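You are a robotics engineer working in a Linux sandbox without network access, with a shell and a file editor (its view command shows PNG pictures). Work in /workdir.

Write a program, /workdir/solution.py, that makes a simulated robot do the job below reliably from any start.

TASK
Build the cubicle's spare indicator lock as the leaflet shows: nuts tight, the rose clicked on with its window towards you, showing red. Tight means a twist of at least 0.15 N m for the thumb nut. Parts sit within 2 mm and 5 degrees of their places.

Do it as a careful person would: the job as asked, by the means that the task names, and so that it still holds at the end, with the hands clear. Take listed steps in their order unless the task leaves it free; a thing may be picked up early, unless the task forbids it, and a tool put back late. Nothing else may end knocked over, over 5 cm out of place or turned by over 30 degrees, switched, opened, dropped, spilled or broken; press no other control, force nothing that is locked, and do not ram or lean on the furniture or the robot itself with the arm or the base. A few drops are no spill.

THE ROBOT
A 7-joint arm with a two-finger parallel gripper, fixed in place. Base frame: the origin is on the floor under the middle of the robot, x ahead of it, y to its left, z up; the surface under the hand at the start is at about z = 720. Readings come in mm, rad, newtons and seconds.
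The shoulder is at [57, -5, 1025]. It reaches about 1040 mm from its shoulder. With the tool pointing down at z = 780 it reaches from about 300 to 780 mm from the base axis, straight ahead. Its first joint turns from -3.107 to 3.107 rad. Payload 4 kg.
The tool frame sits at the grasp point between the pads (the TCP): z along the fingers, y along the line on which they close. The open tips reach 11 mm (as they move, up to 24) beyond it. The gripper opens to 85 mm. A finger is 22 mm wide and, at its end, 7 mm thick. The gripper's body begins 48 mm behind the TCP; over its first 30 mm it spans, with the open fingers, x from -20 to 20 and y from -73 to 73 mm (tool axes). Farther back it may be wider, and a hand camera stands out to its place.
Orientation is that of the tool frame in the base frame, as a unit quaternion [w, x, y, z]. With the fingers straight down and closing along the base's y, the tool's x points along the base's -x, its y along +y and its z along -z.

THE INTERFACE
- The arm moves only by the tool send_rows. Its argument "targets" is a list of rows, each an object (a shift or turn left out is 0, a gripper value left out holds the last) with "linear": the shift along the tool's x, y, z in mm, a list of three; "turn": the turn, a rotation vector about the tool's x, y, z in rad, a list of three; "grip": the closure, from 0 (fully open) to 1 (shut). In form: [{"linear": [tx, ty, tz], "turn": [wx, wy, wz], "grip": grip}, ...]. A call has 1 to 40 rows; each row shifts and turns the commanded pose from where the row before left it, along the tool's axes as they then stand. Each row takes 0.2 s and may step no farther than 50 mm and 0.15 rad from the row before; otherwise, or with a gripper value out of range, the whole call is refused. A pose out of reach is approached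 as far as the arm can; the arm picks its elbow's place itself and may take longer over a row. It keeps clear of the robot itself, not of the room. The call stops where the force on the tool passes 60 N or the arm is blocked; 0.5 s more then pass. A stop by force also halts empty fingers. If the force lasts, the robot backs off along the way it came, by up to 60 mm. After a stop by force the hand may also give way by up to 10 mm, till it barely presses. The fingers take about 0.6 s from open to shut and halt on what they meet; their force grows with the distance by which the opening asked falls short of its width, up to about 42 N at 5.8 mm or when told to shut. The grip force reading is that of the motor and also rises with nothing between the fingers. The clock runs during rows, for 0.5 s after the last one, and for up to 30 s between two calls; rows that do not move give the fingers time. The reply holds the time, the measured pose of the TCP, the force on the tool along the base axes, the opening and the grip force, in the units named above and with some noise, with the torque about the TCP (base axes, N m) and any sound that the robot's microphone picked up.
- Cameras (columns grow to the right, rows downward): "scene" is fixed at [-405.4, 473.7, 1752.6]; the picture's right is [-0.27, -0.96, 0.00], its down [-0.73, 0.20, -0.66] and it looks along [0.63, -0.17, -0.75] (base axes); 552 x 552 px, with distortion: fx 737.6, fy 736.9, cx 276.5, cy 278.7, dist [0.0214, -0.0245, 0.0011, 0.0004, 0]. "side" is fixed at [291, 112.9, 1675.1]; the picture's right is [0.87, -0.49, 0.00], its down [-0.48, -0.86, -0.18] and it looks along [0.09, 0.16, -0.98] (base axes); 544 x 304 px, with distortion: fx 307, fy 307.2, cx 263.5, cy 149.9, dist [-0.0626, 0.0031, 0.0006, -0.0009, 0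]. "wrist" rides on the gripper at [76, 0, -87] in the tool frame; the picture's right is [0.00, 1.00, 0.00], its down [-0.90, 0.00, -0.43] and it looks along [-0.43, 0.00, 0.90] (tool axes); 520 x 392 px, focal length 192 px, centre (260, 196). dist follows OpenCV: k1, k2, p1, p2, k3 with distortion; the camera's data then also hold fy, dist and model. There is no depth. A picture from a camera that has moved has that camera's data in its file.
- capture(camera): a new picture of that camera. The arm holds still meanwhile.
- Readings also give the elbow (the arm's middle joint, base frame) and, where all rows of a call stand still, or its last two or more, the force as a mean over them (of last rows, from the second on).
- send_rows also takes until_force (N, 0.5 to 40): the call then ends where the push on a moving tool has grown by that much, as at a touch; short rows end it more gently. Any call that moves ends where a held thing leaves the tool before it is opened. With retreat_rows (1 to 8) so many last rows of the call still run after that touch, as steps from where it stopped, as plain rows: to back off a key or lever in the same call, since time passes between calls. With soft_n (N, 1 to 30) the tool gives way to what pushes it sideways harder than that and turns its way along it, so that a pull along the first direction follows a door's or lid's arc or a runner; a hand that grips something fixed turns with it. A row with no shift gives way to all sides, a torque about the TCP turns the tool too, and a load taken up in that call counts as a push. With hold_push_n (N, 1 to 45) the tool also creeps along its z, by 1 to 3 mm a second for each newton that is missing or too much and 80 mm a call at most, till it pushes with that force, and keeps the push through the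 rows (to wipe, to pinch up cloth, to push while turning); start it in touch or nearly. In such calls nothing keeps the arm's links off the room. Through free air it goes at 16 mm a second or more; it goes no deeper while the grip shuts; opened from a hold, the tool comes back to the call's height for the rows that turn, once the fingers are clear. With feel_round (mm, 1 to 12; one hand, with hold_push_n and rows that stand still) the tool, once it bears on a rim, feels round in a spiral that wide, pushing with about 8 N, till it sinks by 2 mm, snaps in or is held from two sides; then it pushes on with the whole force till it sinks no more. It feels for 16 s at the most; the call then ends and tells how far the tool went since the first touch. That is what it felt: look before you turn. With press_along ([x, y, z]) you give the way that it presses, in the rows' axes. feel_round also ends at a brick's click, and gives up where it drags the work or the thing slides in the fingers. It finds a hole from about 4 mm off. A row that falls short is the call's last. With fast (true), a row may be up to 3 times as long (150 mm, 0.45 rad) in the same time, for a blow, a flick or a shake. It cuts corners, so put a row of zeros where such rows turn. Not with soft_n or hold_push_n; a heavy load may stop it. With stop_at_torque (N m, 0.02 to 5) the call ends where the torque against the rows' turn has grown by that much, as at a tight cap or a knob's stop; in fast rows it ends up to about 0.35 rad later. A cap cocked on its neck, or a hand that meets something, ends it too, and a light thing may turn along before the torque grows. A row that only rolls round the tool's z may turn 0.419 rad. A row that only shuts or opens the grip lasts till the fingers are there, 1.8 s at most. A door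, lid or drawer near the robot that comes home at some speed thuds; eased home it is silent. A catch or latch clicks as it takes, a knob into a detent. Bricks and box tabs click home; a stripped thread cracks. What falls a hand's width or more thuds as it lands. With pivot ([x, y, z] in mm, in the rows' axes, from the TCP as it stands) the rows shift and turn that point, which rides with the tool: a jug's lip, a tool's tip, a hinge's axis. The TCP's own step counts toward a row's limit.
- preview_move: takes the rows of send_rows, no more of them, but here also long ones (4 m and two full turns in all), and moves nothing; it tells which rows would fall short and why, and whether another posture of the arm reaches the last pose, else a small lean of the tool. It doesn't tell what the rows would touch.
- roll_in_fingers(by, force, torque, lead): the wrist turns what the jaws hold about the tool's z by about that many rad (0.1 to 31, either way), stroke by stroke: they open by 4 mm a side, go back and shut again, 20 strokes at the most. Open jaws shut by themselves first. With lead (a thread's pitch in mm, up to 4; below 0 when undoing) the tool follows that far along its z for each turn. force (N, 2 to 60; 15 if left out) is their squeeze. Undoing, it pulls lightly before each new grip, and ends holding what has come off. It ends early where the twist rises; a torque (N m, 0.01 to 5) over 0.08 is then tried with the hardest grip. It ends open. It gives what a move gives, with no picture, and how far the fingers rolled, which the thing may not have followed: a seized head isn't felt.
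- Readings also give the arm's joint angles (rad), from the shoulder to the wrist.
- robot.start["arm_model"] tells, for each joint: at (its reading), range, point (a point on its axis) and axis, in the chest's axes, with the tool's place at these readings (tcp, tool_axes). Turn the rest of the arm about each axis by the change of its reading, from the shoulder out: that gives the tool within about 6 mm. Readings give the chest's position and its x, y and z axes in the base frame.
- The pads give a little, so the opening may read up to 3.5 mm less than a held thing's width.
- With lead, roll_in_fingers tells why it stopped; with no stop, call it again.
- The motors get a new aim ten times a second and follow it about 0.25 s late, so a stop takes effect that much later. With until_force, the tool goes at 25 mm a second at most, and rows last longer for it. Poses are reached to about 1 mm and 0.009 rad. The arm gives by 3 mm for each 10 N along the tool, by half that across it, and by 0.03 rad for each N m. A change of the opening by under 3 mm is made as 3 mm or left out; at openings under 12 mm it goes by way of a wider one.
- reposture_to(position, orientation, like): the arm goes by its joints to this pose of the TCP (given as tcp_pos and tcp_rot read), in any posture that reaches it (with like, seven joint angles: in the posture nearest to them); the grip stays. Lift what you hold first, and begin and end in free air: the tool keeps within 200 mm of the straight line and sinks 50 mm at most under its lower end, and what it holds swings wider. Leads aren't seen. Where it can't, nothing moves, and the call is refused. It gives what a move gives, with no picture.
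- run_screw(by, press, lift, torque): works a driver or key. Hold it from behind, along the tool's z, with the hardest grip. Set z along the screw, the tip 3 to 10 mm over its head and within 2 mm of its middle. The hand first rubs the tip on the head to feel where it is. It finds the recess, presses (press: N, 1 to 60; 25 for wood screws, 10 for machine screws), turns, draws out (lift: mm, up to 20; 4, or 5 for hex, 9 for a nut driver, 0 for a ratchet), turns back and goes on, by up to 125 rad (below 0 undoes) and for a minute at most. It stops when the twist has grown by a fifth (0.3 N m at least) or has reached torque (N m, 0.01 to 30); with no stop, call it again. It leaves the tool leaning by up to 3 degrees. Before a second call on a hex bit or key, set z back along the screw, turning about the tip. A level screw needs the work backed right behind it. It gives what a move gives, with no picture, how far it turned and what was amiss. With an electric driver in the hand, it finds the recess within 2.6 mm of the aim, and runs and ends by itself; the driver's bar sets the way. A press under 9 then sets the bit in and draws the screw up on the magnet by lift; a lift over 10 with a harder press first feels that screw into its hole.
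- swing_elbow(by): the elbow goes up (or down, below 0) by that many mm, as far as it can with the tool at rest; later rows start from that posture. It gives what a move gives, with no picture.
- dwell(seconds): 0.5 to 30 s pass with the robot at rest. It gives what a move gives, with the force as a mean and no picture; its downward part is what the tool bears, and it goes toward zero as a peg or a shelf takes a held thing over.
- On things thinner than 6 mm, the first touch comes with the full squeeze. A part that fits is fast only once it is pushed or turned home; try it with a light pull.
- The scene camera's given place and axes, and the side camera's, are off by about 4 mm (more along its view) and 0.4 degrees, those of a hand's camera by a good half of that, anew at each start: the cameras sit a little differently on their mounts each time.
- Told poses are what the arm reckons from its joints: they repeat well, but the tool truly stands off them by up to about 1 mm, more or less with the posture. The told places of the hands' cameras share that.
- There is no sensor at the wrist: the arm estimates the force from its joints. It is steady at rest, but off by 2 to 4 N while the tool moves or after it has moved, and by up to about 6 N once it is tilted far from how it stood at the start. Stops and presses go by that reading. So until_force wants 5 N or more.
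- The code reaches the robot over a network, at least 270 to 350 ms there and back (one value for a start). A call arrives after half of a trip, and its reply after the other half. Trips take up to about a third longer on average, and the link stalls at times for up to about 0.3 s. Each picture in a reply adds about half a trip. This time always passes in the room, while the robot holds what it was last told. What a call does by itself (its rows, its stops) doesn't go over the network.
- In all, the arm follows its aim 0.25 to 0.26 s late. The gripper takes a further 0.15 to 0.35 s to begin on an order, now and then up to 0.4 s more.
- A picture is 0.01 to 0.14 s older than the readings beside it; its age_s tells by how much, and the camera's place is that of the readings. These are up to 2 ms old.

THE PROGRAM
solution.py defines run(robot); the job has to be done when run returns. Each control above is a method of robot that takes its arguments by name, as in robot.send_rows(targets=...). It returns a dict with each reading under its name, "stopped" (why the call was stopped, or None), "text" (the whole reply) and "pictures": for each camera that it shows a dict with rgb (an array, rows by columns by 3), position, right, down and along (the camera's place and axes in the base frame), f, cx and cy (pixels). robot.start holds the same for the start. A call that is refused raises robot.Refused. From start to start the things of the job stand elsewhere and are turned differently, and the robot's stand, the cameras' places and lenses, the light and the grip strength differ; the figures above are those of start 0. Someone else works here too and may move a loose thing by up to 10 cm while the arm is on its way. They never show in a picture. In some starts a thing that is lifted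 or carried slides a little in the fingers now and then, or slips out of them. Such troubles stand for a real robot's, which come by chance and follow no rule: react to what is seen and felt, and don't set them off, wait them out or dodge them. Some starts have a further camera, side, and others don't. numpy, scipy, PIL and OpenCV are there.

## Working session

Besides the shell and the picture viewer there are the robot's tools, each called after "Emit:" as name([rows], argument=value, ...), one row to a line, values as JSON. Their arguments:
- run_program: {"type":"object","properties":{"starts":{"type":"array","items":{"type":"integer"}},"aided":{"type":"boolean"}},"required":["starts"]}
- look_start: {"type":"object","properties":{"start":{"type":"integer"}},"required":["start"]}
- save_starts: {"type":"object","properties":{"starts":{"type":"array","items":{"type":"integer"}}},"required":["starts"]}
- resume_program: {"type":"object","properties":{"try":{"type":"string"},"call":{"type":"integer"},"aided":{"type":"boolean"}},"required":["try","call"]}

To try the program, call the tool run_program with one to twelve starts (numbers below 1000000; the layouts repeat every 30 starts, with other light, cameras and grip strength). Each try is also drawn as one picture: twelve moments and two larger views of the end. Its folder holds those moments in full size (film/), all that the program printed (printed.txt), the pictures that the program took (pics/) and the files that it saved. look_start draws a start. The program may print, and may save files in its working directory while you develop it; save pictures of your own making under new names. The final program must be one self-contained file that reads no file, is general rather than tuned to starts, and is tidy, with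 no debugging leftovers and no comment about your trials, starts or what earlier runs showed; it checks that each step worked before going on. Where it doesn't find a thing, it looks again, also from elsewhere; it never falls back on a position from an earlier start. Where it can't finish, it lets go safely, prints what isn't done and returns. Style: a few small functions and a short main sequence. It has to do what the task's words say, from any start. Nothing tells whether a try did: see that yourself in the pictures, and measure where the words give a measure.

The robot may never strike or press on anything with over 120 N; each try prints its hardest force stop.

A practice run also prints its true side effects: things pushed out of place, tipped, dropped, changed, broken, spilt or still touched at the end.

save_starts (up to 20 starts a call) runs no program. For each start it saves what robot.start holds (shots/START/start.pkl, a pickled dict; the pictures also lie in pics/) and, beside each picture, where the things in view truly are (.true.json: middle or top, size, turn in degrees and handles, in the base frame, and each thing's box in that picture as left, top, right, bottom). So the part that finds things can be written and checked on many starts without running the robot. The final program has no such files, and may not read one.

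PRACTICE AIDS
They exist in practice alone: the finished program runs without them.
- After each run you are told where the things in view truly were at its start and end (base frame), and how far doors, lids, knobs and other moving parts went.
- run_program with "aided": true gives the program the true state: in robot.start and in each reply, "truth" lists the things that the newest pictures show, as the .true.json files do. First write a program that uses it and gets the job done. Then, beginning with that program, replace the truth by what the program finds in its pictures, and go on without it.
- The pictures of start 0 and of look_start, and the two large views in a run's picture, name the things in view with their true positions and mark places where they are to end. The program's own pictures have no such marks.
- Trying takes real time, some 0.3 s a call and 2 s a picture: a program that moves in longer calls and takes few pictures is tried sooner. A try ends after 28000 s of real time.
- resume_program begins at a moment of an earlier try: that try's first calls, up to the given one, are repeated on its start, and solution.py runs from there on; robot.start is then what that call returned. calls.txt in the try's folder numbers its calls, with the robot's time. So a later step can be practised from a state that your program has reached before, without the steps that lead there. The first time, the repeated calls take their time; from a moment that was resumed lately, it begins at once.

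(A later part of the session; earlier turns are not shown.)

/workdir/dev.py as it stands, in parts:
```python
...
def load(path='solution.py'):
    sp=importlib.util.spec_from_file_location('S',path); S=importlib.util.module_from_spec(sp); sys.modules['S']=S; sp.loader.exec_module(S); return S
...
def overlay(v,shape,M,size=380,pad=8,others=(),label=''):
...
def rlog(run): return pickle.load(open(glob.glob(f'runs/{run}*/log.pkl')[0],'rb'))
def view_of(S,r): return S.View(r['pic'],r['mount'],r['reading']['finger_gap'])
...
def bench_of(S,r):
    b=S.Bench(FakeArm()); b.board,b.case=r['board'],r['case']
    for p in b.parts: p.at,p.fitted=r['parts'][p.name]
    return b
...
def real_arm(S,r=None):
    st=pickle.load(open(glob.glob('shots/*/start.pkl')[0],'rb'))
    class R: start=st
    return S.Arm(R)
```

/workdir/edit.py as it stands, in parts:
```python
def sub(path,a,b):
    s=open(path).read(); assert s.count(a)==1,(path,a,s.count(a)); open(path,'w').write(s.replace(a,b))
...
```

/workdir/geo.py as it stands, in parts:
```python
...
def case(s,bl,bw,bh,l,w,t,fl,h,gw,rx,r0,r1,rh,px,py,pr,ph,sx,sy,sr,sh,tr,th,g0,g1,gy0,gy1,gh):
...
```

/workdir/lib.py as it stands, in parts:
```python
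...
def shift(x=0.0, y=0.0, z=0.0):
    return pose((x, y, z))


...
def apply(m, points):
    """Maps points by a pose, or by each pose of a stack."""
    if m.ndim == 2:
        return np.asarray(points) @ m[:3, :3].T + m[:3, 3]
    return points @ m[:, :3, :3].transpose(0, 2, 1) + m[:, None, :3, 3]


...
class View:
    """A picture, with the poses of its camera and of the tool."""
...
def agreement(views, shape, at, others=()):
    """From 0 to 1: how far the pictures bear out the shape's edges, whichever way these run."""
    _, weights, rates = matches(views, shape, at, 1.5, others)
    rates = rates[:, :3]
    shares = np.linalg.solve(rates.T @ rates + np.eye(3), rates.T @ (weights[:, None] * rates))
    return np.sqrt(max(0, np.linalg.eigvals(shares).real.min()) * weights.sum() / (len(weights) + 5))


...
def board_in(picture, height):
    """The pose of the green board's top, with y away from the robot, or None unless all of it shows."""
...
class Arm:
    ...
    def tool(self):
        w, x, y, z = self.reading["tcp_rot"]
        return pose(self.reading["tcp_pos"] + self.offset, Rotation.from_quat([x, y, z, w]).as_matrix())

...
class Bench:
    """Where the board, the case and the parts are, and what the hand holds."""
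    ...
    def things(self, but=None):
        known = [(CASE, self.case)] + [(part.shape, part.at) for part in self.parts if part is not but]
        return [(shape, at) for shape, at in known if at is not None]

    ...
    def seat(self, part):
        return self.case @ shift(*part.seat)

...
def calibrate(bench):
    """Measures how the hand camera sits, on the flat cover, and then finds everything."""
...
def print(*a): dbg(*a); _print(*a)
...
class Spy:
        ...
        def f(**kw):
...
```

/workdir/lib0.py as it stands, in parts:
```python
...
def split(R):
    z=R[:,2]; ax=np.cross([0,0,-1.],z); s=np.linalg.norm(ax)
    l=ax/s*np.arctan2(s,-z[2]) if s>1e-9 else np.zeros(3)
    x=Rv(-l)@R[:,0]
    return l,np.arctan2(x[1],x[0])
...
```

View /workdir/runs/034_start249/film.png

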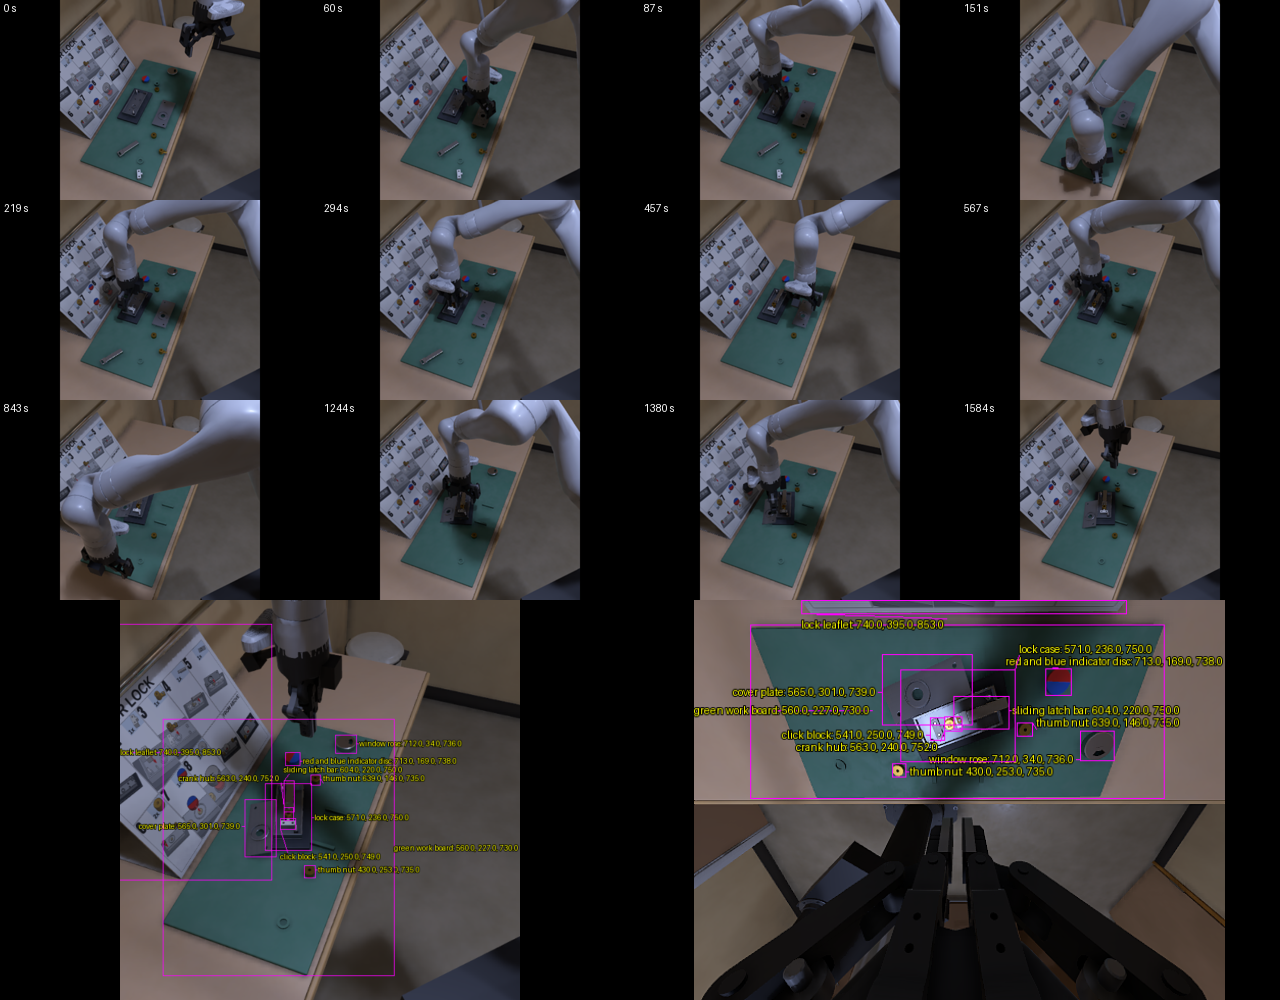

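```bash
cd /workdir && awk '{printf "%s:%s:%s  ", $1,$2,substr($4,1,4)} END{print ""}' runs/034_start249/calls.txt | cut -c1-9000; ls runs/034_start249/pics/*wrist.png | xargs -n1 basename | sed 's/_wrist.png//' | tr '\n' ' '; cat mont.py; cat mkresume.py; cat tail.py; cat x1.py
```

```text
1:6.2:send  2:6.5:capt  3:11.0:send  4:11.3:capt  5:13.6:send  6:13.9:capt  7:16.3:send  8:16.7:capt  9:19.0:send  10:19.4:capt  11:25.5:send  12:25.8:capt  13:29.0:send  14:29.4:capt  15:31.8:send  16:32.1:capt  17:34.5:send  18:34.9:capt  19:59.9:send  20:60.2:capt  21:63.5:send  22:63.9:capt  23:67.4:send  24:67.8:capt  25:71.3:send  26:71.6:capt  27:74.3:send  28:74.6:capt  29:80.3:send  30:80.7:capt  31:86.6:send  32:87.0:capt  33:105.5:send  34:108.2:send  35:108.7:capt  36:112.3:send  37:112.8:capt  38:116.4:send  39:116.8:capt  40:123.8:send  41:126.5:send  42:126.8:capt  43:128.3:send  44:130.2:send  45:131.6:send  46:133.1:send  47:137.4:send  48:137.7:capt  49:139.3:send  50:143.5:send  51:144.5:send  52:146.2:send  53:150.7:send  54:151.7:send  55:153.2:send  56:154.9:send  57:156.2:send  58:157.4:send  59:159.2:send  60:160.8:send  61:162.3:send  62:162.7:capt  63:166.4:send  64:166.9:capt  65:170.6:send  66:171.0:capt  67:177.7:send  68:183.8:send  69:184.2:capt  70:185.7:send  71:187.6:send  72:189.1:send  73:190.6:send  74:194.9:send  75:195.3:capt  76:198.3:send  77:200.0:send  78:201.7:send  79:205.4:send  80:206.5:send  81:208.0:send  82:209.7:send  83:211.0:send  84:212.9:send  85:214.6:send  86:214.9:capt  87:218.7:send  88:219.0:capt  89:222.7:send  90:223.0:capt  91:238.3:send  92:240.8:send  93:241.2:capt  94:244.8:send  95:245.2:capt  96:248.9:send  97:249.3:capt  98:263.6:send  99:267.0:send  100:267.4:capt  101:268.8:send  102:270.6:send  103:272.6:send  104:274.0:send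  105:275.5:send  106:279.5:send  107:279.9:capt  108:283.4:send  109:285.1:send  110:286.7:send  111:288.4:send  112:291.6:send  113:292.7:send  114:294.2:send  115:295.9:send  116:297.2:send  117:299.1:send  118:300.6:send  119:300.9:capt  120:304.6:send  121:305.0:capt  122:308.8:send  123:309.2:capt  124:323.7:send  125:326.1:send  126:326.5:capt  127:330.1:send  128:330.5:capt  129:334.2:send  130:334.6:capt  131:366.4:send  132:369.1:send  133:369.4:capt  134:370.9:send  135:372.6:send  136:374.2:send  137:375.9:send  138:377.4:send  139:381.9:send  140:382.3:capt  141:385.6:send  142:387.4:send  143:389.1:send  144:390.7:send  145:395.6:send  146:396.7:send  147:398.2:send  148:399.9:send  149:401.1:send  150:403.0:send  151:404.5:send  152:404.9:capt  153:408.7:send  154:409.1:capt  155:412.8:send  156:413.2:capt  157:429.0:send  158:430.9:send  159:431.3:capt  160:435.0:send  161:435.4:capt  162:439.1:send  163:439.5:capt  164:456.5:send  165:462.6:send  166:463.0:capt  167:464.5:send  168:466.2:send  169:467.9:send  170:469.9:send  171:471.4:send  172:474.3:send  173:474.8:capt  174:477.8:send  175:479.1:send  176:480.1:send  177:481.8:send  178:482.8:send  179:484.3:send  180:486.0:send  181:487.8:send  182:491.0:send  183:491.4:capt  184:493.6:send  185:494.0:capt  186:496.3:send  187:496.7:capt  188:499.1:send  189:499.5:capt  190:505.5:send  191:505.9:capt  192:508.3:send  193:508.7:capt  194:511.0:send  195:511.4:capt  196:513.6:send  197:514.0:capt  198:527.5:send  199:527.9:capt  200:531.5:send  201:531.9:capt  202:535.6:send  203:536.0:capt  204:567.2:send  205:568.7:send  206:569.1:capt  207:572.9:send  208:573.3:capt  209:577.1:send  210:577.4:capt  211:597.9:send  212:602.4:send  213:603.5:send  214:605.2:send  215:610.5:send  216:613.0:send  217:614.3:send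  218:616.8:send  219:618.0:send  220:619.7:send  221:621.6:send  222:623.5:send  223:623.9:capt  224:627.7:send  225:628.1:capt  226:632.0:send  227:632.3:capt  228:664.4:send  229:668.9:send  230:670.0:send  231:674.5:send  232:677.0:send  233:678.3:send  234:680.8:send  235:682.0:send  236:684.4:send  237:687.1:send  238:689.1:send  239:690.6:send  240:690.9:capt  241:694.9:send  242:695.3:capt  243:699.0:send  244:699.4:capt  245:731.2:send  246:734.1:send  247:735.2:send  248:739.8:send  249:742.2:send  250:743.5:send  251:745.9:send  252:747.2:send  253:749.8:send  254:751.5:send  255:753.6:send  256:755.1:send  257:755.4:capt  258:759.3:send  259:759.7:capt  260:763.3:send  261:763.7:capt  262:795.8:send  263:798.7:send  264:799.7:send  265:804.0:send  266:806.5:send  267:807.8:send  268:810.3:send  269:811.5:send  270:813.8:send  271:816.0:send  272:817.9:send  273:819.5:send  274:819.9:capt  275:823.8:send  276:824.2:capt  277:827.9:send  278:828.2:capt  279:833.7:send  280:835.4:send  281:836.5:send  282:843.1:send  283:843.5:capt  284:845.8:send  285:846.1:capt  286:848.4:send  287:848.8:capt  288:851.1:send  289:851.5:capt  290:857.5:send  291:857.9:capt  292:861.1:send  293:861.5:capt  294:863.9:send  295:864.3:capt  296:867.3:send  297:867.7:capt  298:890.2:send  299:890.5:capt  300:894.2:send  301:894.6:capt  302:899.1:send  303:899.4:capt  304:923.1:send  305:924.8:send  306:925.1:capt  307:929.0:send  308:929.4:capt  309:933.1:send  310:933.5:capt  311:965.6:send  312:971.2:send  313:972.2:send  314:973.9:send  315:978.4:send  316:980.8:send  317:982.2:send  318:984.7:send  319:986.0:send  320:988.3:send  321:990.5:send  322:992.4:send  323:993.9:send  324:994.2:capt  325:998.3:send  326:998.6:capt  327:1002.3:send  328:1002.7:capt  329:1035.0:send  330:1038.9:send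  331:1040.0:send  332:1041.7:send  333:1043.4:send  334:1047.4:send  335:1049.9:send  336:1051.2:send  337:1053.6:send  338:1054.9:send  339:1056.6:send  340:1059.0:send  341:1060.7:send  342:1062.2:send  343:1062.5:capt  344:1066.6:send  345:1067.0:capt  346:1070.7:send  347:1071.1:capt  348:1103.1:send  349:1107.1:send  350:1108.1:send  351:1112.7:send  352:1115.1:send  353:1116.4:send  354:1118.8:send  355:1120.2:send  356:1122.4:send  357:1124.1:send  358:1126.0:send  359:1127.8:send  360:1128.2:capt  361:1132.2:send  362:1132.6:capt  363:1136.3:send  364:1136.7:capt  365:1143.4:send  366:1145.2:send  367:1146.2:send  368:1152.8:send  369:1153.1:capt  370:1155.4:send  371:1155.9:capt  372:1158.2:send  373:1158.5:capt  374:1160.9:send  375:1161.2:capt  376:1167.1:send  377:1167.5:capt  378:1169.9:send  379:1170.3:capt  380:1173.4:send  381:1173.8:capt  382:1176.9:send  383:1177.3:capt  384:1203.8:send  385:1204.2:capt  386:1208.7:send  387:1209.0:capt  388:1212.8:send  389:1213.2:capt  390:1244.4:send  391:1246.1:send  392:1246.5:capt  393:1250.1:send  394:1250.5:capt  395:1254.2:send  396:1254.6:capt  397:1287.3:send  398:1289.4:send  399:1290.5:send  400:1295.0:send  401:1297.4:send  402:1298.7:send  403:1301.2:send  404:1302.4:send  405:1304.7:send  406:1306.9:send  407:1308.8:send  408:1310.2:send  409:1310.6:capt  410:1314.6:send  411:1314.9:capt  412:1318.6:send  413:1319.0:capt  414:1351.4:send  415:1354.4:send  416:1355.5:send  417:1359.9:send  418:1362.4:send  419:1363.8:send  420:1366.3:send  421:1367.6:send  422:1369.9:send  423:1372.1:send  424:1374.0:send  425:1375.4:send  426:1375.8:capt  427:1379.7:send  428:1380.1:capt  429:1383.8:send  430:1384.2:capt  431:1416.7:send  432:1422.8:send  433:1423.9:send  434:1425.6:send  435:1430.0:send  436:1432.5:send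  437:1433.7:send  438:1436.2:send  439:1437.5:send  440:1439.8:send  441:1442.2:send  442:1444.5:send  443:1446.0:send  444:1446.3:capt  445:1450.3:send  446:1450.6:capt  447:1454.5:send  448:1454.8:capt  449:1486.9:send  450:1493.0:send  451:1494.1:send  452:1495.8:send  453:1500.4:send  454:1502.9:send  455:1504.2:send  456:1506.7:send  457:1508.0:send  458:1510.5:send  459:1512.9:send  460:1514.8:send  461:1516.2:send  462:1516.6:capt  463:1520.5:send  464:1520.9:capt  465:1524.6:send  466:1525.0:capt  467:1557.0:send  468:1563.1:send  469:1564.2:send  470:1568.4:send  471:1570.9:send  472:1572.1:send  473:1574.6:send  474:1575.9:send  475:1578.2:send  476:1580.5:send  477:1583.8:send  
000 003 005 008 010 013 016 018 021 023 026 028 031 033 036 039 042 046 049 051 055 062 079 081 084 088 095 107 110 112 116 118 120 124 132 145 147 149 153 155 157 161 168 181 184 186 190 192 194 198 205 216 218 220 222 224 227 229 231 233 235 238 242 244 246 260 262 265 279 281 283 297 299 301 315 317 319 325 327 329 331 333 335 337 339 342 344 346 349 351 353 368 370 372 388 390 392 406 408 410 415 417 419 421 424 426 428 430 432 434 436 440 442 444 458 460 462 475 478 480 494 496 499 513 515 517 import sys, cv2, numpy as np
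# mont.py out scale cols files...
out,s,cols=sys.argv[1],float(sys.argv[2]),int(sys.argv[3]); fs=sys.argv[4:]
ims=[cv2.resize(cv2.imread(f),None,fx=s,fy=s,interpolation=cv2.INTER_CUBIC) for f in fs]
for im,f in zip(ims,fs): cv2.putText(im,f[-28:],(4,14),0,0.45,(0,255,255),1)
h=max(i.shape[0] for i in ims); w=max(i.shape[1] for i in ims)
rows=(len(ims)+cols-1)//cols
M=np.zeros((rows*h,cols*w,3),np.uint8)
for k,im in enumerate(ims): M[k//cols*h:k//cols*h+im.shape[0],k%cols*w:k%cols*w+im.shape[1]]=im
cv2.imwrite(out,M)
"""usage: mkresume.py RUN CALL : state after the last capture at or before CALL -> state.py"""
import sys,pickle,base64,glob
import numpy as np
L=pickle.load(open(glob.glob(f'runs/{sys.argv[1]}*/log.pkl')[0],'rb')); n=int(sys.argv[2])
r=[r for r in L if r['n']>=n][0]
st=pickle.load(open(glob.glob('shots/*/start.pkl')[0],'rb'))
d=dict(mount=r['mount'].tolist(),board=r['board'].tolist(),case=r['case'].tolist(),parts={k:(None if a is None else a.tolist(),f) for k,(a,f) in r['parts'].items()},model=st['arm_model'])
open('state.py','w').write(f'''STATE={d!r}
def find_things(b):
    b.arm.mount=np.array(STATE['mount']); b.board=np.array(STATE['board']); b.case=np.array(STATE['case'])
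    for p in b.parts:
        a,p.fitted=STATE['parts'][p.name]; p.at=None if a is None else np.array(a)
    return True
_fp=fit_part
def fit_part(b,p): return p.fitted or _fp(b,p)
_ai=Arm.__init__
def _ai2(self,robot):
    robot.start.setdefault('arm_model',STATE['model']); _ai(self,robot)
Arm.__init__=_ai2
''')
print(r['n'],r['tag'],{k:f for k,(a,f) in r['parts'].items()})
import pickle, sys as _sys, time as _time
LOG=[]; CALLS=[]
def f6(m):
    t=twist_of(m); return np.r_[t[:3].round(1),np.degrees(t[3:]).round(1)].tolist()
_OUT=[]
def dbg(*a): _OUT.append(' '.join(map(str,a)))
_print=print
def print(*a): dbg(*a); _print(*a)
def true_held(b,v):
    tr=LOG[-1]['truth']
    if not tr: return ''
    w=b.load.name.split()[-1]; off={'block':(-3,0,-6.5),'hub':(-6,0,-9.5),'bar':(0,0,-7),'cover':(0,0,-2.5),'nut':(0,0,-6),'disc':(0,0,-9),'rose':(0,0,-7)}[w]
    ts=[t for t in tr if w in t['name']]
    if not ts: return 'unseen'
    at=v.tool@inv(b.grasp); c=apply(at,-np.array(off)); t=min(ts,key=lambda t:norm(c-t['centre']))
    return f"true {((t['centre']-c-(b.bias if hasattr(b,'bias') else 0))@v.tool[:3,:3]).round(1).tolist()} T{t['tilt']}"
class Spy:
    def __init__(s,r): s.r=r; s.start=r.start; s.n=0; s.Refused=r.Refused; s.last=r.start
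    def __getattr__(s,k):
        def f(**kw):
            r=getattr(s.r,k)(**kw); s.n+=1
            if k=='capture':
                fr=_sys._getframe(1); names=[]
                while fr and len(names)<5: names.append(fr.f_code.co_name); fr=fr.f_back
                b=BENCH[0]
                LOG.append(dict(n=s.n,tag=names,pic=r['pictures'][kw['camera']],reading={k:x for k,x in s.last.items() if k not in('pictures','truth')},truth=r.get('truth'),mount=b.arm.mount,board=b.board,case=b.case,load=b.load and b.load.name,grasp=b.grasp,parts={p.name:(p.at,p.fitted) for p in b.parts}))
            else:
                s.last=r; CALLS.append((s.n,k,{a:x for a,x in kw.items() if a!='targets'},len(kw.get('targets',())),{a:x for a,x in r.items() if a not in('pictures','truth','text')}))
                odd=[l for l in r['text'].split('\n') if 'heard' in l or 'out of reach' in l]
                st=r.get('stopped')
                if odd or st and 'as much as was asked' not in st and 'twist at' not in st: dbg('   !call',s.n,k,r.get('time'),r.get('tcp_pos'),r.get('finger_gap'),(st or '').split('; the commanded')[0][:170],odd)
            return r
        return f
BENCH=[None]
_init=Bench.__init__
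def _i(self,arm): _init(self,arm); BENCH[0]=self
Bench.__init__=_i
_run=run
def run(robot):
    t=_time.time(); c=_time.process_time()
    try: _run(Spy(robot))
    finally:
        open('dbg.txt','w').write('\n'.join(_OUT)+'\n'); pickle.dump(LOG,open('log.pkl','wb')); pickle.dump(CALLS,open('calls.pkl','wb')); print('real',round(_time.time()-t),'cpu',round(_time.process_time()-c),'pics',len(LOG))
_id=identify
def identify(b,views):
    tr=LOG and LOG[-1]['truth']
    if tr and not hasattr(b,'bias'):
        t=[t for t in tr if 'case' in t['name']]
        if t: b.bias=t[0]['centre']-apply(b.case,(0,0,21)); dbg('bias',b.bias.round(1))
    _id(b,views)
def run(robot):
    try:
        b=Bench(Arm(Spy(robot))); find_things(b); arm=b.arm; p=b.parts[3]
        print(persist(10,fit_part,b,p))
    finally:
        open('dbg.txt','w').write('\n'.join(_OUT)+'\n'); pickle.dump(LOG,open('log.pkl','wb')); pickle.dump(CALLS,open('calls.pkl','wb'))
```

```bash
cd /workdir && P=runs/034_start249/pics; python mont.py v/m.png 0.85 3 $P/205_wrist.png $P/235_wrist.png $P/238_wrist.png $P/242_wrist.png $P/246_wrist.png $P/260_wrist.png $P/265_wrist.png $P/283_wrist.png $P/301_wrist.png; ls $P | sed -n 95,150p | tr '\n' ' '
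```

```text
186_wrist.json 186_wrist.png 190_wrist.json 190_wrist.png 192_wrist.json 192_wrist.png 194_wrist.json 194_wrist.png 198_wrist.json 198_wrist.png 205_wrist.json 205_wrist.png 216_wrist.json 216_wrist.png 218_wrist.json 218_wrist.png 220_wrist.json 220_wrist.png 222_wrist.json 222_wrist.png 224_wrist.json 224_wrist.png 227_wrist.json 227_wrist.png 229_wrist.json 229_wrist.png 231_wrist.json 231_wrist.png 233_wrist.json 233_wrist.png 235_wrist.json 235_wrist.png 238_wrist.json 238_wrist.png 242_wrist.json 242_wrist.png 244_wrist.json 244_wrist.png 246_wrist.json 246_wrist.png 260_wrist.json 260_wrist.png 262_wrist.json 262_wrist.png 265_wrist.json 265_wrist.png 279_wrist.json 279_wrist.png 281_wrist.json 281_wrist.png 283_wrist.json 283_wrist.png 297_wrist.json 297_wrist.png 299_wrist.json 299_wrist.png 
```

View /workdir/v/m.png

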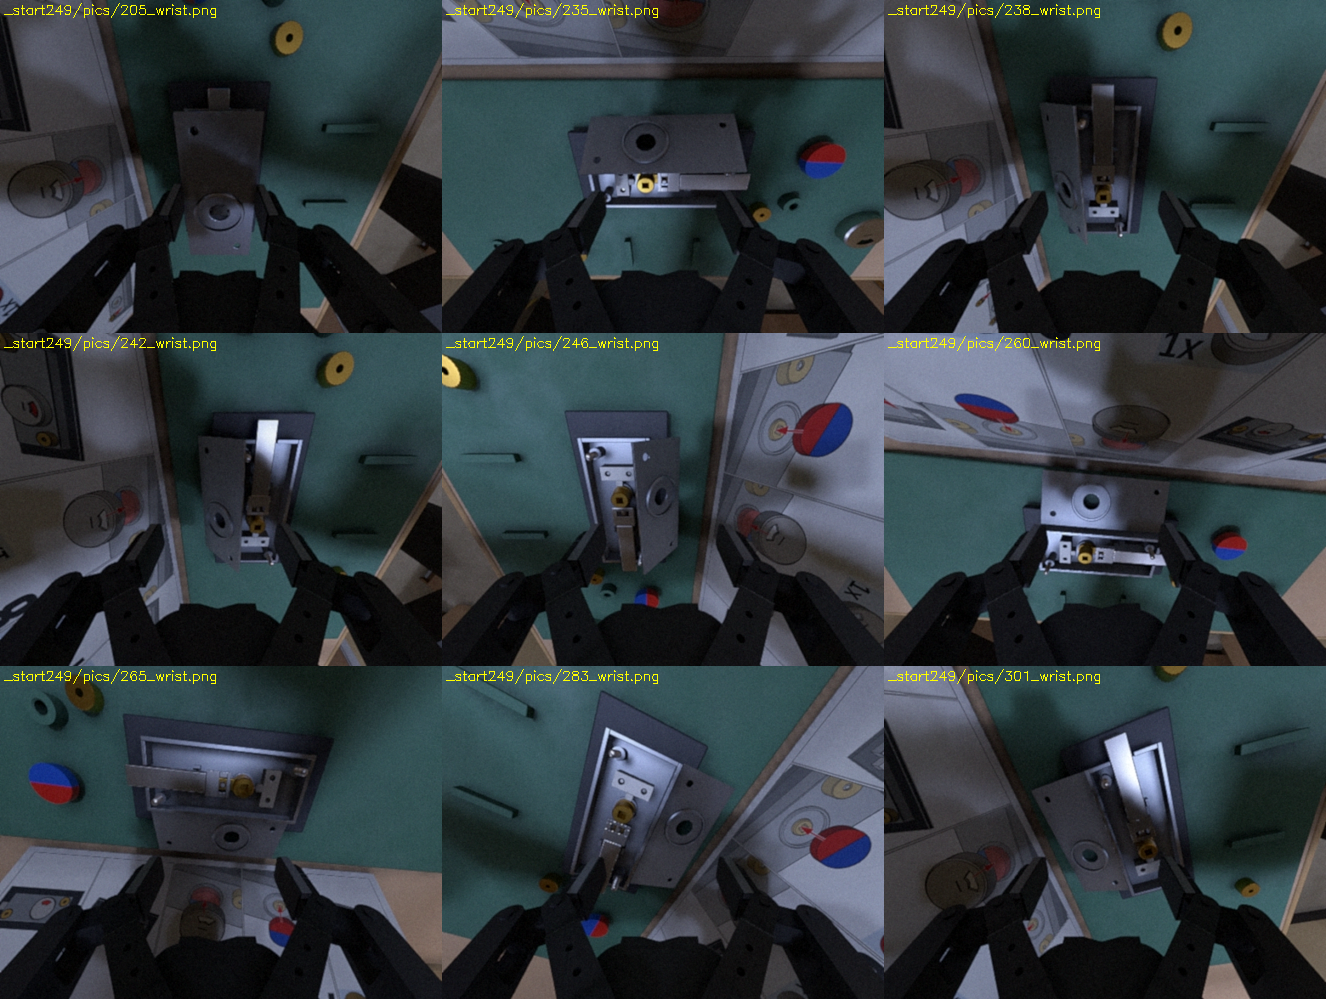

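```bash
cd /workdir && cat runs/034_start249/pics/003_wrist.json; echo; cat dev.py | head -60; grep -n -A14 "^def drag_cover" src/i_steps.py
```

```text
{"position": [600.7, 266.5, 1089.4], "right": [0.7164, -0.6977, 0.0019], "down": [-0.6294, -0.6452, 0.4331], "along": [-0.301, -0.3114, -0.9013], "f": 192.2, "cx": 260.0, "cy": 196.0, "age_s": 0.096}
import pickle, sys, importlib.util
import numpy as np, cv2
from crops import grid
def load(path='solution.py'):
    sp=importlib.util.spec_from_file_location('S',path); S=importlib.util.module_from_spec(sp); sys.modules['S']=S; sp.loader.exec_module(S); return S
def f6(m):
    from scipy.spatial.transform import Rotation
    return np.r_[m[:3,3].round(2),np.degrees(Rotation.from_matrix(m[:3,:3]).as_rotvec()).round(2)].tolist()
def bright(im): return (255*(im/max(50,np.percentile(im,99.5))).clip(0,1)**.65).astype(np.uint8)
def overlay(v,shape,M,size=380,pad=8,others=(),label=''):
    near,uv,n,seen=(a[0] for a in v.outline(shape,M[None],others))
    if not seen.any(): return np.zeros((10,10,3),np.uint8)
    uv,n=uv[seen],n[seen]; d,w=v.nearest_edges(uv,n,1)
    lo=(uv.min(0)-pad).astype(int).clip(0); hi=(uv.max(0)+pad).astype(int)
    im=bright(v.rgb[lo[1]:hi[1],lo[0]:hi[0],::-1]); s=size/max(im.shape[:2])
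    im=cv2.resize(im,None,fx=s,fy=s,interpolation=cv2.INTER_CUBIC)
    for q,dd,ww in zip(uv,d,w): cv2.circle(im,tuple((((q-lo+.5)*s-.5)*16).astype(int)),16,(0,255,0) if abs(dd)<.7 and ww>.3 else (0,0,255),-1,cv2.LINE_AA,4)
    cv2.putText(im,label,(3,14),0,.45,(0,255,255),1)
    return im
import glob
def logs(pat='runs/01[01]_start*/log.pkl'):
    for f in sorted(glob.glob(pat),key=lambda f:int(f.split('start')[1].split('/')[0])):
        yield int(f.split('start')[1].split('/')[0]),pickle.load(open(f,'rb'))
OFF={'click block':(-3,0,-6.5),'crank hub':(-6,0,-9.5),'sliding latch bar':(0,0,-7),'cover plate':(0,0,-2.5),'thumb nut':(0,0,-6),'red and blue indicator disc':(0,0,-9),'window rose':(0,0,-7)}
def board_of(S,log):
    cp=[t for t in log[0]['truth'] if t['name']=='cover plate'][0]
    return S.pose([*cp['centre'][:2],729])@S.turn(z=np.radians(cp['yaw']))@S.shift(y=75)
def rlog(run): return pickle.load(open(glob.glob(f'runs/{run}*/log.pkl')[0],'rb'))
def view_of(S,r): return S.View(r['pic'],r['mount'],r['reading']['finger_gap'])
def true_of(r,word): return [(t['centre'],t['yaw'],t['tilt']) for t in r['truth'] or [] if word in t['name']]
class FakeArm: pass
def bench_of(S,r):
    b=S.Bench(FakeArm()); b.board,b.case=r['board'],r['case']
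    for p in b.parts: p.at,p.fitted=r['parts'][p.name]
    return b
def truth_for(e,b,S):
    p=[p for p in b.parts if p.name==e['name']][0]; w=e['name'].split()[-1]
    ts=[t for r in e['recs'] for t in r['truth'] or [] if w in t['name']]
    if not ts: return p,None
    c=S.apply(p.at,p.shape.middle); return p,min(ts,key=lambda t:np.linalg.norm(c-t['centre']))
def real_arm(S,r=None):
    st=pickle.load(open(glob.glob('shots/*/start.pkl')[0],'rb'))
    class R: start=st
    return S.Arm(R)
96:def drag_cover(bench, cover):
97-    """The cover can't be pinched off a flat top: it goes back onto its rest, or else over the board's end."""
98-    ring, downhill = apply(cover.at, (-14, 0, 2)), cover.at[:3, 2] * (1, 1, 0)
99-    if tilt(cover.at) > 0.4:  # leaning, it slides down only when taken by its upper edge
100-        edge = max(apply(cover.at, grid([0], (-28, 28), [2])), key=lambda point: point[2]) + 5 * downhill
101-        return drag(bench, cover, edge, [edge + 18 * downhill / norm(downhill)])
102-    x, y, _ = apply(inv(bench.board), ring)
103-    lane = [(x, -22), (-170, -22)] * bool(x > -170) + [(-279, max(y, 0))]
104-    stops = [(x, -75)] if y < -30 and abs(x + 14) < 50 else lane
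105-    drag(bench, cover, ring, apply(bench.board, [(*stop, 0) for stop in stops]))
106-
107-
108-def nudge(bench, part):
109-    """Drags a part that can't be gripped a little way: towards more room, or else towards the board's middle."""
110-    points, solids = apply(part.at, part.shape.points), bench.solids(part)
```

```bash
cd /workdir && cat > e9.py <<'EOF'
from edit import sub
sub('src/i_steps.py','''    lane = [(x, -22), (-170, -22)] * bool(x > -170) + [(-279, max(y, 0))]
    stops = [(x, -75)] if y < -30 and abs(x + 14) < 50 else lane
''','''    lane = y + 2 if apply(inv(bench.case), ring)[1] > 30 else -22  # along the case's back, or along its front
    to_end = [(x, lane), (-170, lane)] * bool(x > -170) + [(-279, np.clip(y, 0, 80))]
    stops = [(x, -75)] if y < -30 and abs(x + 14) < 50 else to_end
''')
EOF
python e9.py; ./mk.sh lib.py tail.py
cat > mkstate.py <<'EOF'
"""usage: mkstate.py RUN NFITTED : recompute the calibration from a clean try's pictures -> state.py"""
import sys,glob,json,pickle
import numpy as np
from PIL import Image
import dev
S=dev.load('lib.py')
d=f'runs/{sys.argv[1]}/pics/'
def pic(f):
    p=json.load(open(f.replace('.png','.json'))); p['rgb']=np.asarray(Image.open(f).convert('RGB')); return p
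fs=sorted(glob.glob(d+'*_wrist.png'))[1:]
arm=dev.real_arm(S); b=S.Bench(arm)
b.board=S.board_in(pic(fs[0]),729); it=iter(fs[1:])
arm.look=lambda: S.View(pic(next(it)),arm.mount,85.)
b.travel=lambda *a,**k: None
S.calibrate(b)
for p in b.parts[:int(sys.argv[2])]: p.at,p.fitted=b.seat(p),True
st=pickle.load(open(glob.glob('shots/*/start.pkl')[0],'rb'))
D=dict(mount=arm.mount.tolist(),board=b.board.tolist(),case=b.case.tolist(),parts={p.name:(None if p.at is None or i==int(sys.argv[2]) else p.at.tolist(),p.fitted) for i,p in enumerate(b.parts)},model=st['arm_model'])
old=open('state.py').read()
open('state.py','w').write(f'STATE={D!r}\n'+old.split('\n',1)[1])
print('\n'.join(S._OUT))
EOF
export OMP_NUM_THREADS=1 OPENBLAS_NUM_THREADS=1; python mkstate.py 034_start249 3 && ./mk.sh solution.py tail.py state.py x1.py; cut -c1-150 state.py
```

```text
rough case [2.0, 48.6, -4.6, 0.6, -0.5, -0.0] 0.32
mount [1.3, 0.4, -3.0, 0.1, 0.0, 0.0] cover [510.4, 176.4, 736.5, -0.3, 0.1, -44.9] 0.35 [0.54 0.56 0.59 0.64 0.6 ]
rough case [0.6, 49.6, -0.9, 0.2, -0.1, 0.1] 0.46
  case 2 [0.0, -0.4, 0.5, 0.0, -0.0, -0.0] 0.45 0.38
board [564.0, 228.7, 728.6, -0.0, -0.0, -45.0] [1.6, -0.6, 0.0, 0.0, -0.0, -0.0] 0.54 case [-1.0, 49.8, -0.0, -0.0, 0.0, 0.1]
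  find disc 1 0.61 [149.2, 65.9, -0.1, 0.3, 0.4, 178.4]
  find left nut 1 0.71 [-110.7, -72.9, -0.5, 0.3, -0.2, -71.0]
  find right nut 1 0.66 [112.2, -1.9, -0.6, -0.2, -0.4, -135.0]
  find crank hub 1 0.51 [-164.6, -121.9, 0.4, -0.0, -0.2, -67.4]
  find rose 1 0.51 [243.2, -29.7, 0.3, 0.7, -0.2, 14.0]
  find latch bar 1 0.47 [-193.9, -7.0, -1.9, 0.3, -0.0, -31.8]
  find click block 1 0.49 [-268.9, -81.0, -0.2, -0.1, -0.1, -63.3]
STATE={'mount': [[-0.0003748854787554578, -0.9032039347878167, -0.4292114998979912, 76.7230845251064], [0.9999994374199829, -0.0007644961589194017, 0.
def find_things(b):
    b.arm.mount=np.array(STATE['mount']); b.board=np.array(STATE['board']); b.case=np.array(STATE['case'])
    for p in b.parts:
        a,p.fitted=STATE['parts'][p.name]; p.at=None if a is None else np.array(a)
    return True
_fp=fit_part
def fit_part(b,p): return p.fitted or _fp(b,p)
_ai=Arm.__init__
def _ai2(self,robot):
    robot.start.setdefault('arm_model',STATE['model']); _ai(self,robot)
Arm.__init__=_ai2
```

Emit:
resume_program(try="034_start249", call=181)

```text
start 249: the program ran to its end; ended at 1003 s after 174 calls; force stops 0; side effects: none; picture: runs/035_start249/film.png
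truly, at the start (base frame, mm): click block middle [314.0, 359.0, 735.0], turned -108.0 degrees; crank hub middle [357.0, 254.0, 738.0], turned -113.0 degrees; sliding latch bar middle [421.0, 361.0, 736.0], turned -77.0 degrees; cover plate middle [509.0, 177.0, 739.0], turned -45.0 degrees; red and blue indicator disc middle [715.0, 171.0, 738.0], turned 133.0 degrees; thumb nut middle [433.0, 256.0, 735.0], turned 2.0 degrees; thumb nut middle [641.0, 149.0, 735.0], turned 166.0 degrees; window rose middle [713.0, 36.0, 736.0], turned -31.0 degrees; green work board middle [562.0, 230.0, 730.0], turned -45.0 degrees; lock case middle [597.0, 265.0, 750.0], turned -45.0 degrees
truly, at the end (base frame, mm): click block middle [573.0, 289.0, 749.0], turned -45.0 degrees; crank hub middle [591.0, 272.0, 752.0], turned -44.0 degrees; sliding latch bar middle [624.0, 239.0, 750.0], turned -45.0 degrees; cover plate middle [596.0, 266.0, 759.0], turned -45.0 degrees; red and blue indicator disc middle [714.0, 171.0, 738.0], turned 133.0 degrees; thumb nut middle [432.0, 256.0, 735.0], turned 2.0 degrees; thumb nut middle [640.0, 149.0, 735.0], turned 166.0 degrees; window rose middle [713.0, 37.0, 736.0], turned -31.0 degrees; lock case middle [597.0, 266.0, 750.0], turned -45.0 degrees; green work board middle [562.0, 230.0, 730.0], turned -45.0 degrees; lock leaflet middle [740.0, 395.0, 853.0], turned -45.0 degrees
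Trouble: the cover is not where it was.
True
```

```bash
cd /workdir && cut -c1-200 runs/035_start249/dbg.txt
```

```text
== ['cover'] t 487.8 call 0
  case 8 [0.2, 0.2, -0.0, 0.0, -0.0, 0.0] 0.41 0.39
  case 3 [-0.1, 0.2, -0.1, 0.0, 0.0, -0.2] 0.31 0.29
board [563.0, 229.7, 728.6, 0.0, -0.0, -45.0] [-1.4, 0.0, 0.0, 0.0, -0.0, 0.0] 0.53 case [0.5, 50.1, -0.0, -0.0, 0.0, -0.0]
  find cover 1 0.13 [21.4, 109.7, 4.7, -0.1, 0.2, -179.9]
  find cover 2 0.15 [-89.3, -136.0, 8.1, 42.1, 1.8, -2.2]
  places 22
  on case 0.28 [0.7, 33.8, 18.9, -42.9, -1.7, -0.1]
  case 3 [0.1, -0.2, -0.3, 0.0, 0.0, 0.1] 0.42 0.38
  sits cover [-0.1, 0.9, 2.9, 7.4, -0.9, 0.5] 0.18 0.18
  examine cover 0.41 [1.7, 84.7, 19.6, -46.2, -0.9, 0.9]
  twins 0.41 [np.float64(0.09), np.float64(0.24), np.float64(0.0)]
    settle [ 0.18 -0.8   0.35]
    settle [-0.52 -0.3   0.25]
    pressed 10 {} [0.4, 1.5, 9.6] None []
    eased [-0.1, 0.3, 4.1] [-2.1, 0.3, -0.3, -0.1, -0.6, 0.0]
    pressed 10 {} [-4.9, -5.2, 9.9] None []
    eased [-1.8, -2.8, 2.6] [1.4, -1.1, 0.2, 0.2, 0.3, -0.0]
    resync [1.3, -2.2, -0.5, 0.3, 0.6, -0.0]
== ['cover'] t 623.5 call 40
  examine cover 0.48 [1.7, 105.2, 7.6, -16.2, -0.0, 0.1]
  twins 0.53 [np.float64(0.08), np.float64(0.3), np.float64(0.25)]
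    settle [ 0.6  -0.06  0.92]
    settle [0.3  0.54 1.02]
    settle [ 0.1   0.14 -0.08]
    pressed 10 {} [-0.6, -0.5, 10.4] None []
    eased [0.7, 1.5, 1.5] [-0.2, 0.2, -0.4, 0.0, 0.0, -0.2]
    pressed 10 {} [-2.5, -1.1, 10.4] None []
    eased [-0.6, 0.2, 3.9] [-0.2, 0.1, -0.3, -0.1, 0.0, 0.1]
    pressed 10 {} [3.3, -3.7, 9.6] None []
    eased [2.3, -1.8, 3.7] [-2.8, 0.0, -0.4, -0.3, -0.3, 0.1]
    pressed 10 {} [4.6, -1.6, 10.9] None []
    eased [2.7, 0.2, 2.8] [-4.2, -0.2, -0.8, -0.3, -0.5, -0.3]
    pressed 10 {} [3.4, -0.9, 10.0] None []
    eased [2.4, 1.2, 3.8] [-2.4, 0.5, -0.4, -0.2, -0.3, 0.0]
    pressed 10 {} [3.8, -3.2, 9.4] None []
    eased [3.5, -1.2, 4.8] [-2.2, 0.6, -0.5, 0.3, -0.3, 0.1]
    pressed 10 {} [2.6, -2.6, 10.4] None []
    eased [1.6, 0.7, 4.2] [-2.9, 0.3, -0.0, 0.1, -0.1, 0.0]
    pressed 10 {} [0.6, -3.6, 8.9] None []
    eased [0.9, -2.1, 4.2] [-1.7, 0.3, -0.5, 0.1, -0.1, 0.0]
    pressed 10 {} [3.5, -3.3, 8.5] None []
    eased [2.8, -1.8, 4.4] [-1.2, -0.2, -0.0, -0.1, -0.1, -0.1]
    pressed 10 {} [5.3, -4.7, 13.0] None []
    eased [2.3, 0.4, 2.4] [-5.0, 0.4, -0.5, -0.2, -0.3, -0.0]
    pressed 10 {} [4.5, -4.3, 10.4] None []
    eased [-1.2, -1.1, 1.5] [-6.2, -0.5, 1.7, -0.3, -0.8, -0.2]
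    pressed 10 {} [4.0, -3.5, 9.9] None []
    eased [1.2, -1.8, 2.3] [-4.1, 0.4, -0.0, -0.3, -0.4, -0.0]
    pressed 10 {} [6.4, -4.5, 8.4] None []
    eased [2.6, -0.3, 2.9] [-5.1, -0.7, 0.0, -0.3, -0.4, -0.0]
    pressed 10 {} [7.4, -6.4, 9.5] None []
    eased [4.4, -1.2, 3.0] [-6.4, -0.4, 0.0, 0.2, -0.5, -0.1]
    resync [-7.1, -0.9, 1.4, 0.1, -0.6, -0.1]
== ['cover'] t 736.2 call 82
  examine cover 0.1 [-229.5, 110.6, -0.8, 0.6, -0.3, -179.3]
Trouble: the cover is not where it was.
== ['cover'] t 781.3 call 91
    resync [-0.9, -2.2, -1.6, -0.2, 0.1, -0.3]
  case 8 [-0.6, -0.2, -0.2, 0.0, -0.0, 0.1] 0.43 0.3
  case 3 [0.1, 0.0, -0.4, 0.0, 0.0, -0.0] 0.5 0.48
board [562.3, 230.2, 728.6, 0.0, -0.0, -45.0] [-0.9, -0.2, 0.0, 0.0, -0.0, 0.0] 0.58 case [0.9, 49.9, -0.0, -0.0, 0.0, 0.1]
  find cover 1 0.45 [-167.0, 102.5, -0.4, -0.7, 0.0, 1.2]
  examine cover 0.51 [-166.7, 102.5, -0.1, -0.8, 0.1, 1.2]
  twins 0.51 [np.float64(0.11), np.float64(0.32), np.float64(0.51)]
    settle [0.03 1.16 1.2 ]
    settle [-0.07  0.06  0.3 ]
    pressed 10 {} [-2.9, -2.7, 9.3] None []
    eased [-1.0, -0.7, 3.1] [-0.1, 0.1, 0.0, 0.0, 0.0, 0.0]
    pressed 10 {} [5.0, -4.1, 10.0] None []
    eased [2.9, -0.8, 3.8] [5.9, -1.9, -0.3, 0.3, 0.1, -0.5]
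    pressed 10 {} [5.5, -4.9, 8.1] None []
    eased [4.6, -1.7, 4.0] [3.5, -1.0, -0.0, 0.2, 0.2, 0.1]
    pressed 10 {} [7.8, -3.4, 10.7] None []
    eased [2.5, -1.6, 5.1] [5.9, -3.2, -0.2, 0.3, 0.0, -0.4]
    pressed 10 {} [4.3, -3.8, 11.0] None []
    eased [1.5, -0.2, 2.7] [4.0, -2.6, -0.2, 0.6, 0.1, -0.0]
    pressed 10 {} [5.8, -4.4, 9.3] None []
    eased [1.7, -2.3, 2.6] [5.0, -2.4, -0.3, 0.0, 0.4, 0.0]
    resync [6.3, -3.2, 1.8, 0.1, 0.6, 0.0]
== ['cover'] t 924.4 call 139
  examine cover 0.58 [-261.3, 83.9, -0.0, -0.3, -0.3, 7.5]
  twins 0.58 [np.float64(0.09), np.float64(0.32), np.float64(0.58)]
  plan cover cost 1.54 seats True room [4.1 3.5] 2.2 w 56 grasp [-48.    0.   16.1] lean 0 tool lean/roll [[0.0, -94.0], [0.0, -76.0]]
  pregrasp [0.1, 0.2, 0.0, 0.0, -0.1, -0.1] 0.49
    settle [-0.46  0.2  -0.03]
  gripped 55.9 28.6 [0.7, 0.1, -0.3, -0.3, 0.2, -0.1]
  held 55.9 [0.2, 0.0, 0.0, 0.1, -0.0, 0.2] 0.56 [0.2, 0.0, 0.1, 0.1, 0.0, 0.2] 0.57 
  case 1 [-2.9, 3.3, 0.0, -0.0, -0.0, -0.0] 0.23 0.0
    settle [-0.91 -0.75 -0.31]
    settle [-1.01  0.35 -0.81]
    settle [-0.31  0.35  0.09]
    settle [-0.31  0.35 -0.21]
    settle [-0.11  0.15 -0.01]
  lowered [-0.1, 0.2, 14.2, -0.3, -0.3, 0.1] [-1.2, -0.8, 1.4]
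    at [-0.1, 0.2, 14.2, -0.3, -0.3, 0.1]
   !call 162 send_rows 984.6 [563.2, 300.0, 775.6] 55.9 stopped in row 8: it sank and bears again, or is held from two sides []
    pressed 8 {'feel_round': 1.5} [-0.1, -1.1, 1.1] stopped in row 8: it sank and bears again, or is held from two sides; the commanded pose is now the measured one ['the tool went since the first tou
    eased [-0.4, -0.8, 1.2] [0.0, 0.0, 0.0, -0.1, 0.0, 0.0]
    at [1.7, -3.1, 2.7, -1.2, 0.1, 0.1]
== ['cover'] t 991.2 call 167
  case 3 [2.4, -3.7, -0.4, 0.0, -0.0, -0.0] 0.42 0.06
  sits cover [-0.6, 0.6, -0.2, -0.8, -0.1, 0.1] 0.51 0.51
  twins 0.51 [np.float64(0.08), np.float64(0.28), np.float64(0.51)]
  case 3 [-0.7, 0.6, -0.1, -0.0, -0.0, 0.1] 0.5 0.33
True
```

View /workdir/runs/035_start249/film.png

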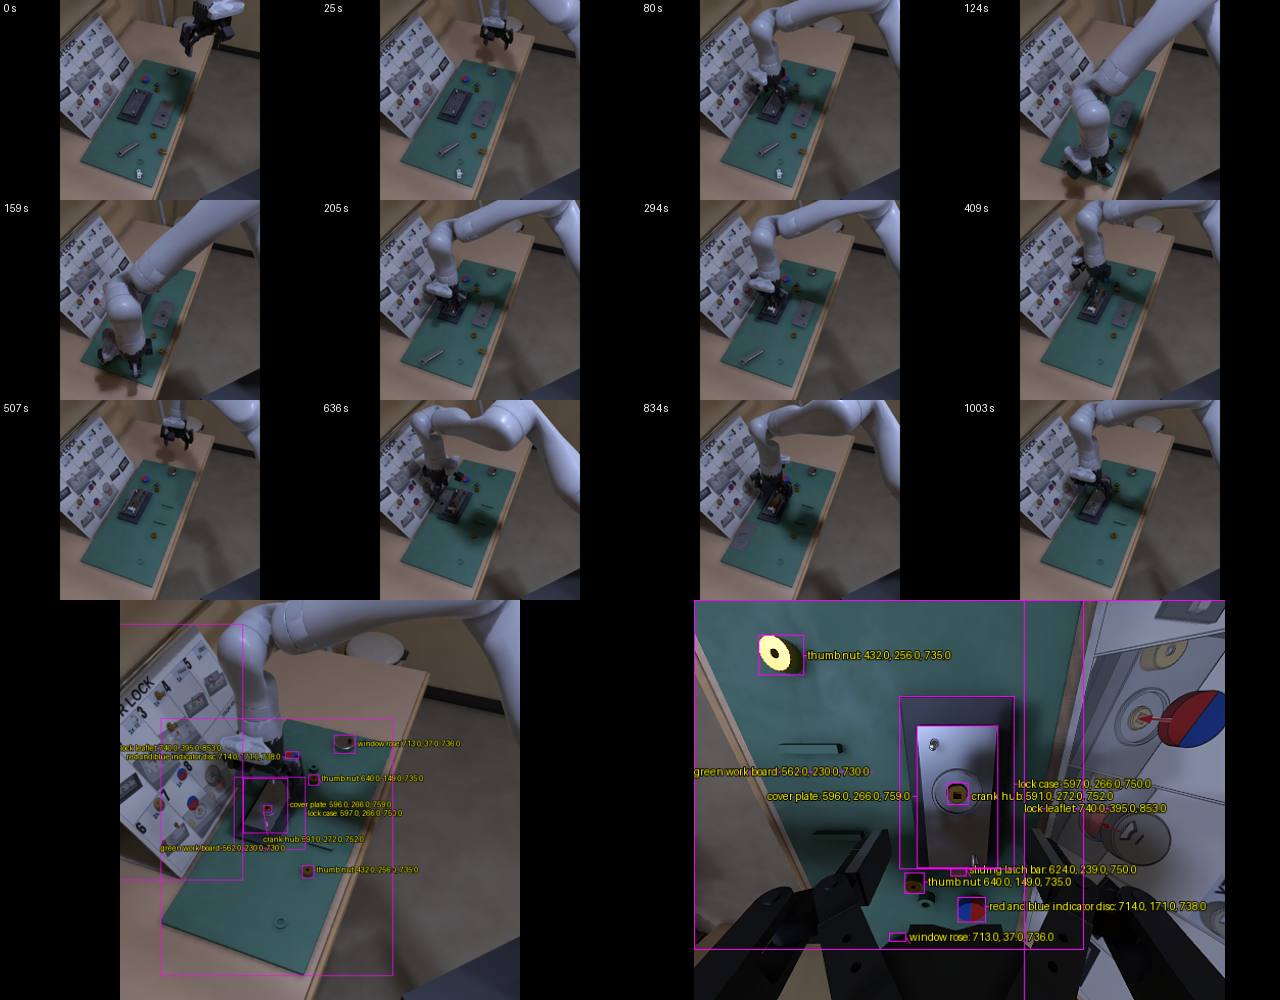

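```bash
cd /workdir && cat > t63.py <<'EOF'
import dev,numpy as np,cv2
S=dev.load('lib.py')
L=dev.rlog('035_start249')
r=[r for r in L if 'insert' in r['tag']][0]
v=dev.view_of(S,r); b=dev.bench_of(S,r); cover=b.parts[3]
at=v.tool@np.linalg.inv(r['grasp'])
others=[t for t in b.things() if t[0] is not S.CASE]+[(S.COVER,at)]
ims=[]
for d in (0,0),(-2.9,3.3):
    M=b.case@S.shift(*d); print(S.agreement([v],S.CASE,M,others))
    ims.append(dev.overlay(v,S.CASE,M,620,30,others,str(d)))
h=max(i.shape[0] for i in ims)
cv2.imwrite('v/m.png',np.hstack([np.pad(i,((0,h-i.shape[0]),(0,0),(0,0))) for i in ims]))
EOF
export OMP_NUM_THREADS=1 OPENBLAS_NUM_THREADS=1; python t63.py; grep -h "  case 1 " runs/03[2]_start*/dbg.txt runs/026_start*/dbg.txt | python -c "
import sys,re,numpy as np
R=np.array([[float(x) for x in re.findall(r'-?[0-9.]+',l)[1:]] for l in sys.stdin]); print(len(R))
big=R[(R[:,6]>R[:,7]+0.18)|(np.hypot(R[:,0],R[:,1])>2)|(R[:,7]<0.15)]; print(big)"
```

```text
0.0
0.2382577473948851
182
[[ 0.4   0.6   0.    0.   -0.    0.    0.5   0.25]
 [-0.5  -0.3  -0.    0.    0.   -0.1   0.54  0.3 ]
 [ 0.2  -0.7   0.    0.   -0.    0.1   0.62  0.3 ]
 [ 0.3   0.2   0.   -0.    0.   -0.    0.73  0.5 ]
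 [-0.5   0.3  -0.    0.   -0.    0.1   0.5   0.23]
 [ 0.7   0.2  -0.    0.   -0.1   0.2   0.55  0.29]
 [ 0.4  -1.    0.   -0.    0.   -0.2   0.39  0.17]
 [ 0.7   0.   -0.    0.   -0.   -0.1   0.6   0.28]
 [ 0.6  -0.1   0.   -0.   -0.   -0.1   0.7   0.47]
 [-0.5   0.   -0.    0.    0.   -0.    0.57  0.34]
 [ 0.5   0.   -0.    0.   -0.    0.    0.63  0.42]
 [ 0.6   0.4  -0.   -0.   -0.1  -0.1   0.55  0.3 ]
 [-0.5   0.6   0.    0.   -0.   -0.2   0.52  0.31]
 [-0.7   0.    0.   -0.    0.    0.    0.57  0.24]
 [-0.4  -0.3   0.   -0.   -0.    0.    0.52  0.33]
 [ 0.2  -1.1   0.    0.   -0.    0.5   0.42  0.21]
 [-0.7   0.2  -0.    0.    0.   -0.1   0.46  0.21]
 [-0.5  -0.   -0.    0.    0.   -0.1   0.5   0.29]
 [-0.    0.8   0.   -0.   -0.   -0.3   0.57  0.36]
 [-0.5  -0.2  -0.    0.    0.   -0.1   0.49  0.29]
 [ 2.4  -0.1   0.   -0.   -0.    0.    0.46  0.39]
 [ 0.5   0.2   0.   -0.   -0.    0.    0.63  0.38]
 [-0.5   0.1  -0.    0.   -0.   -0.    0.54  0.35]]
```

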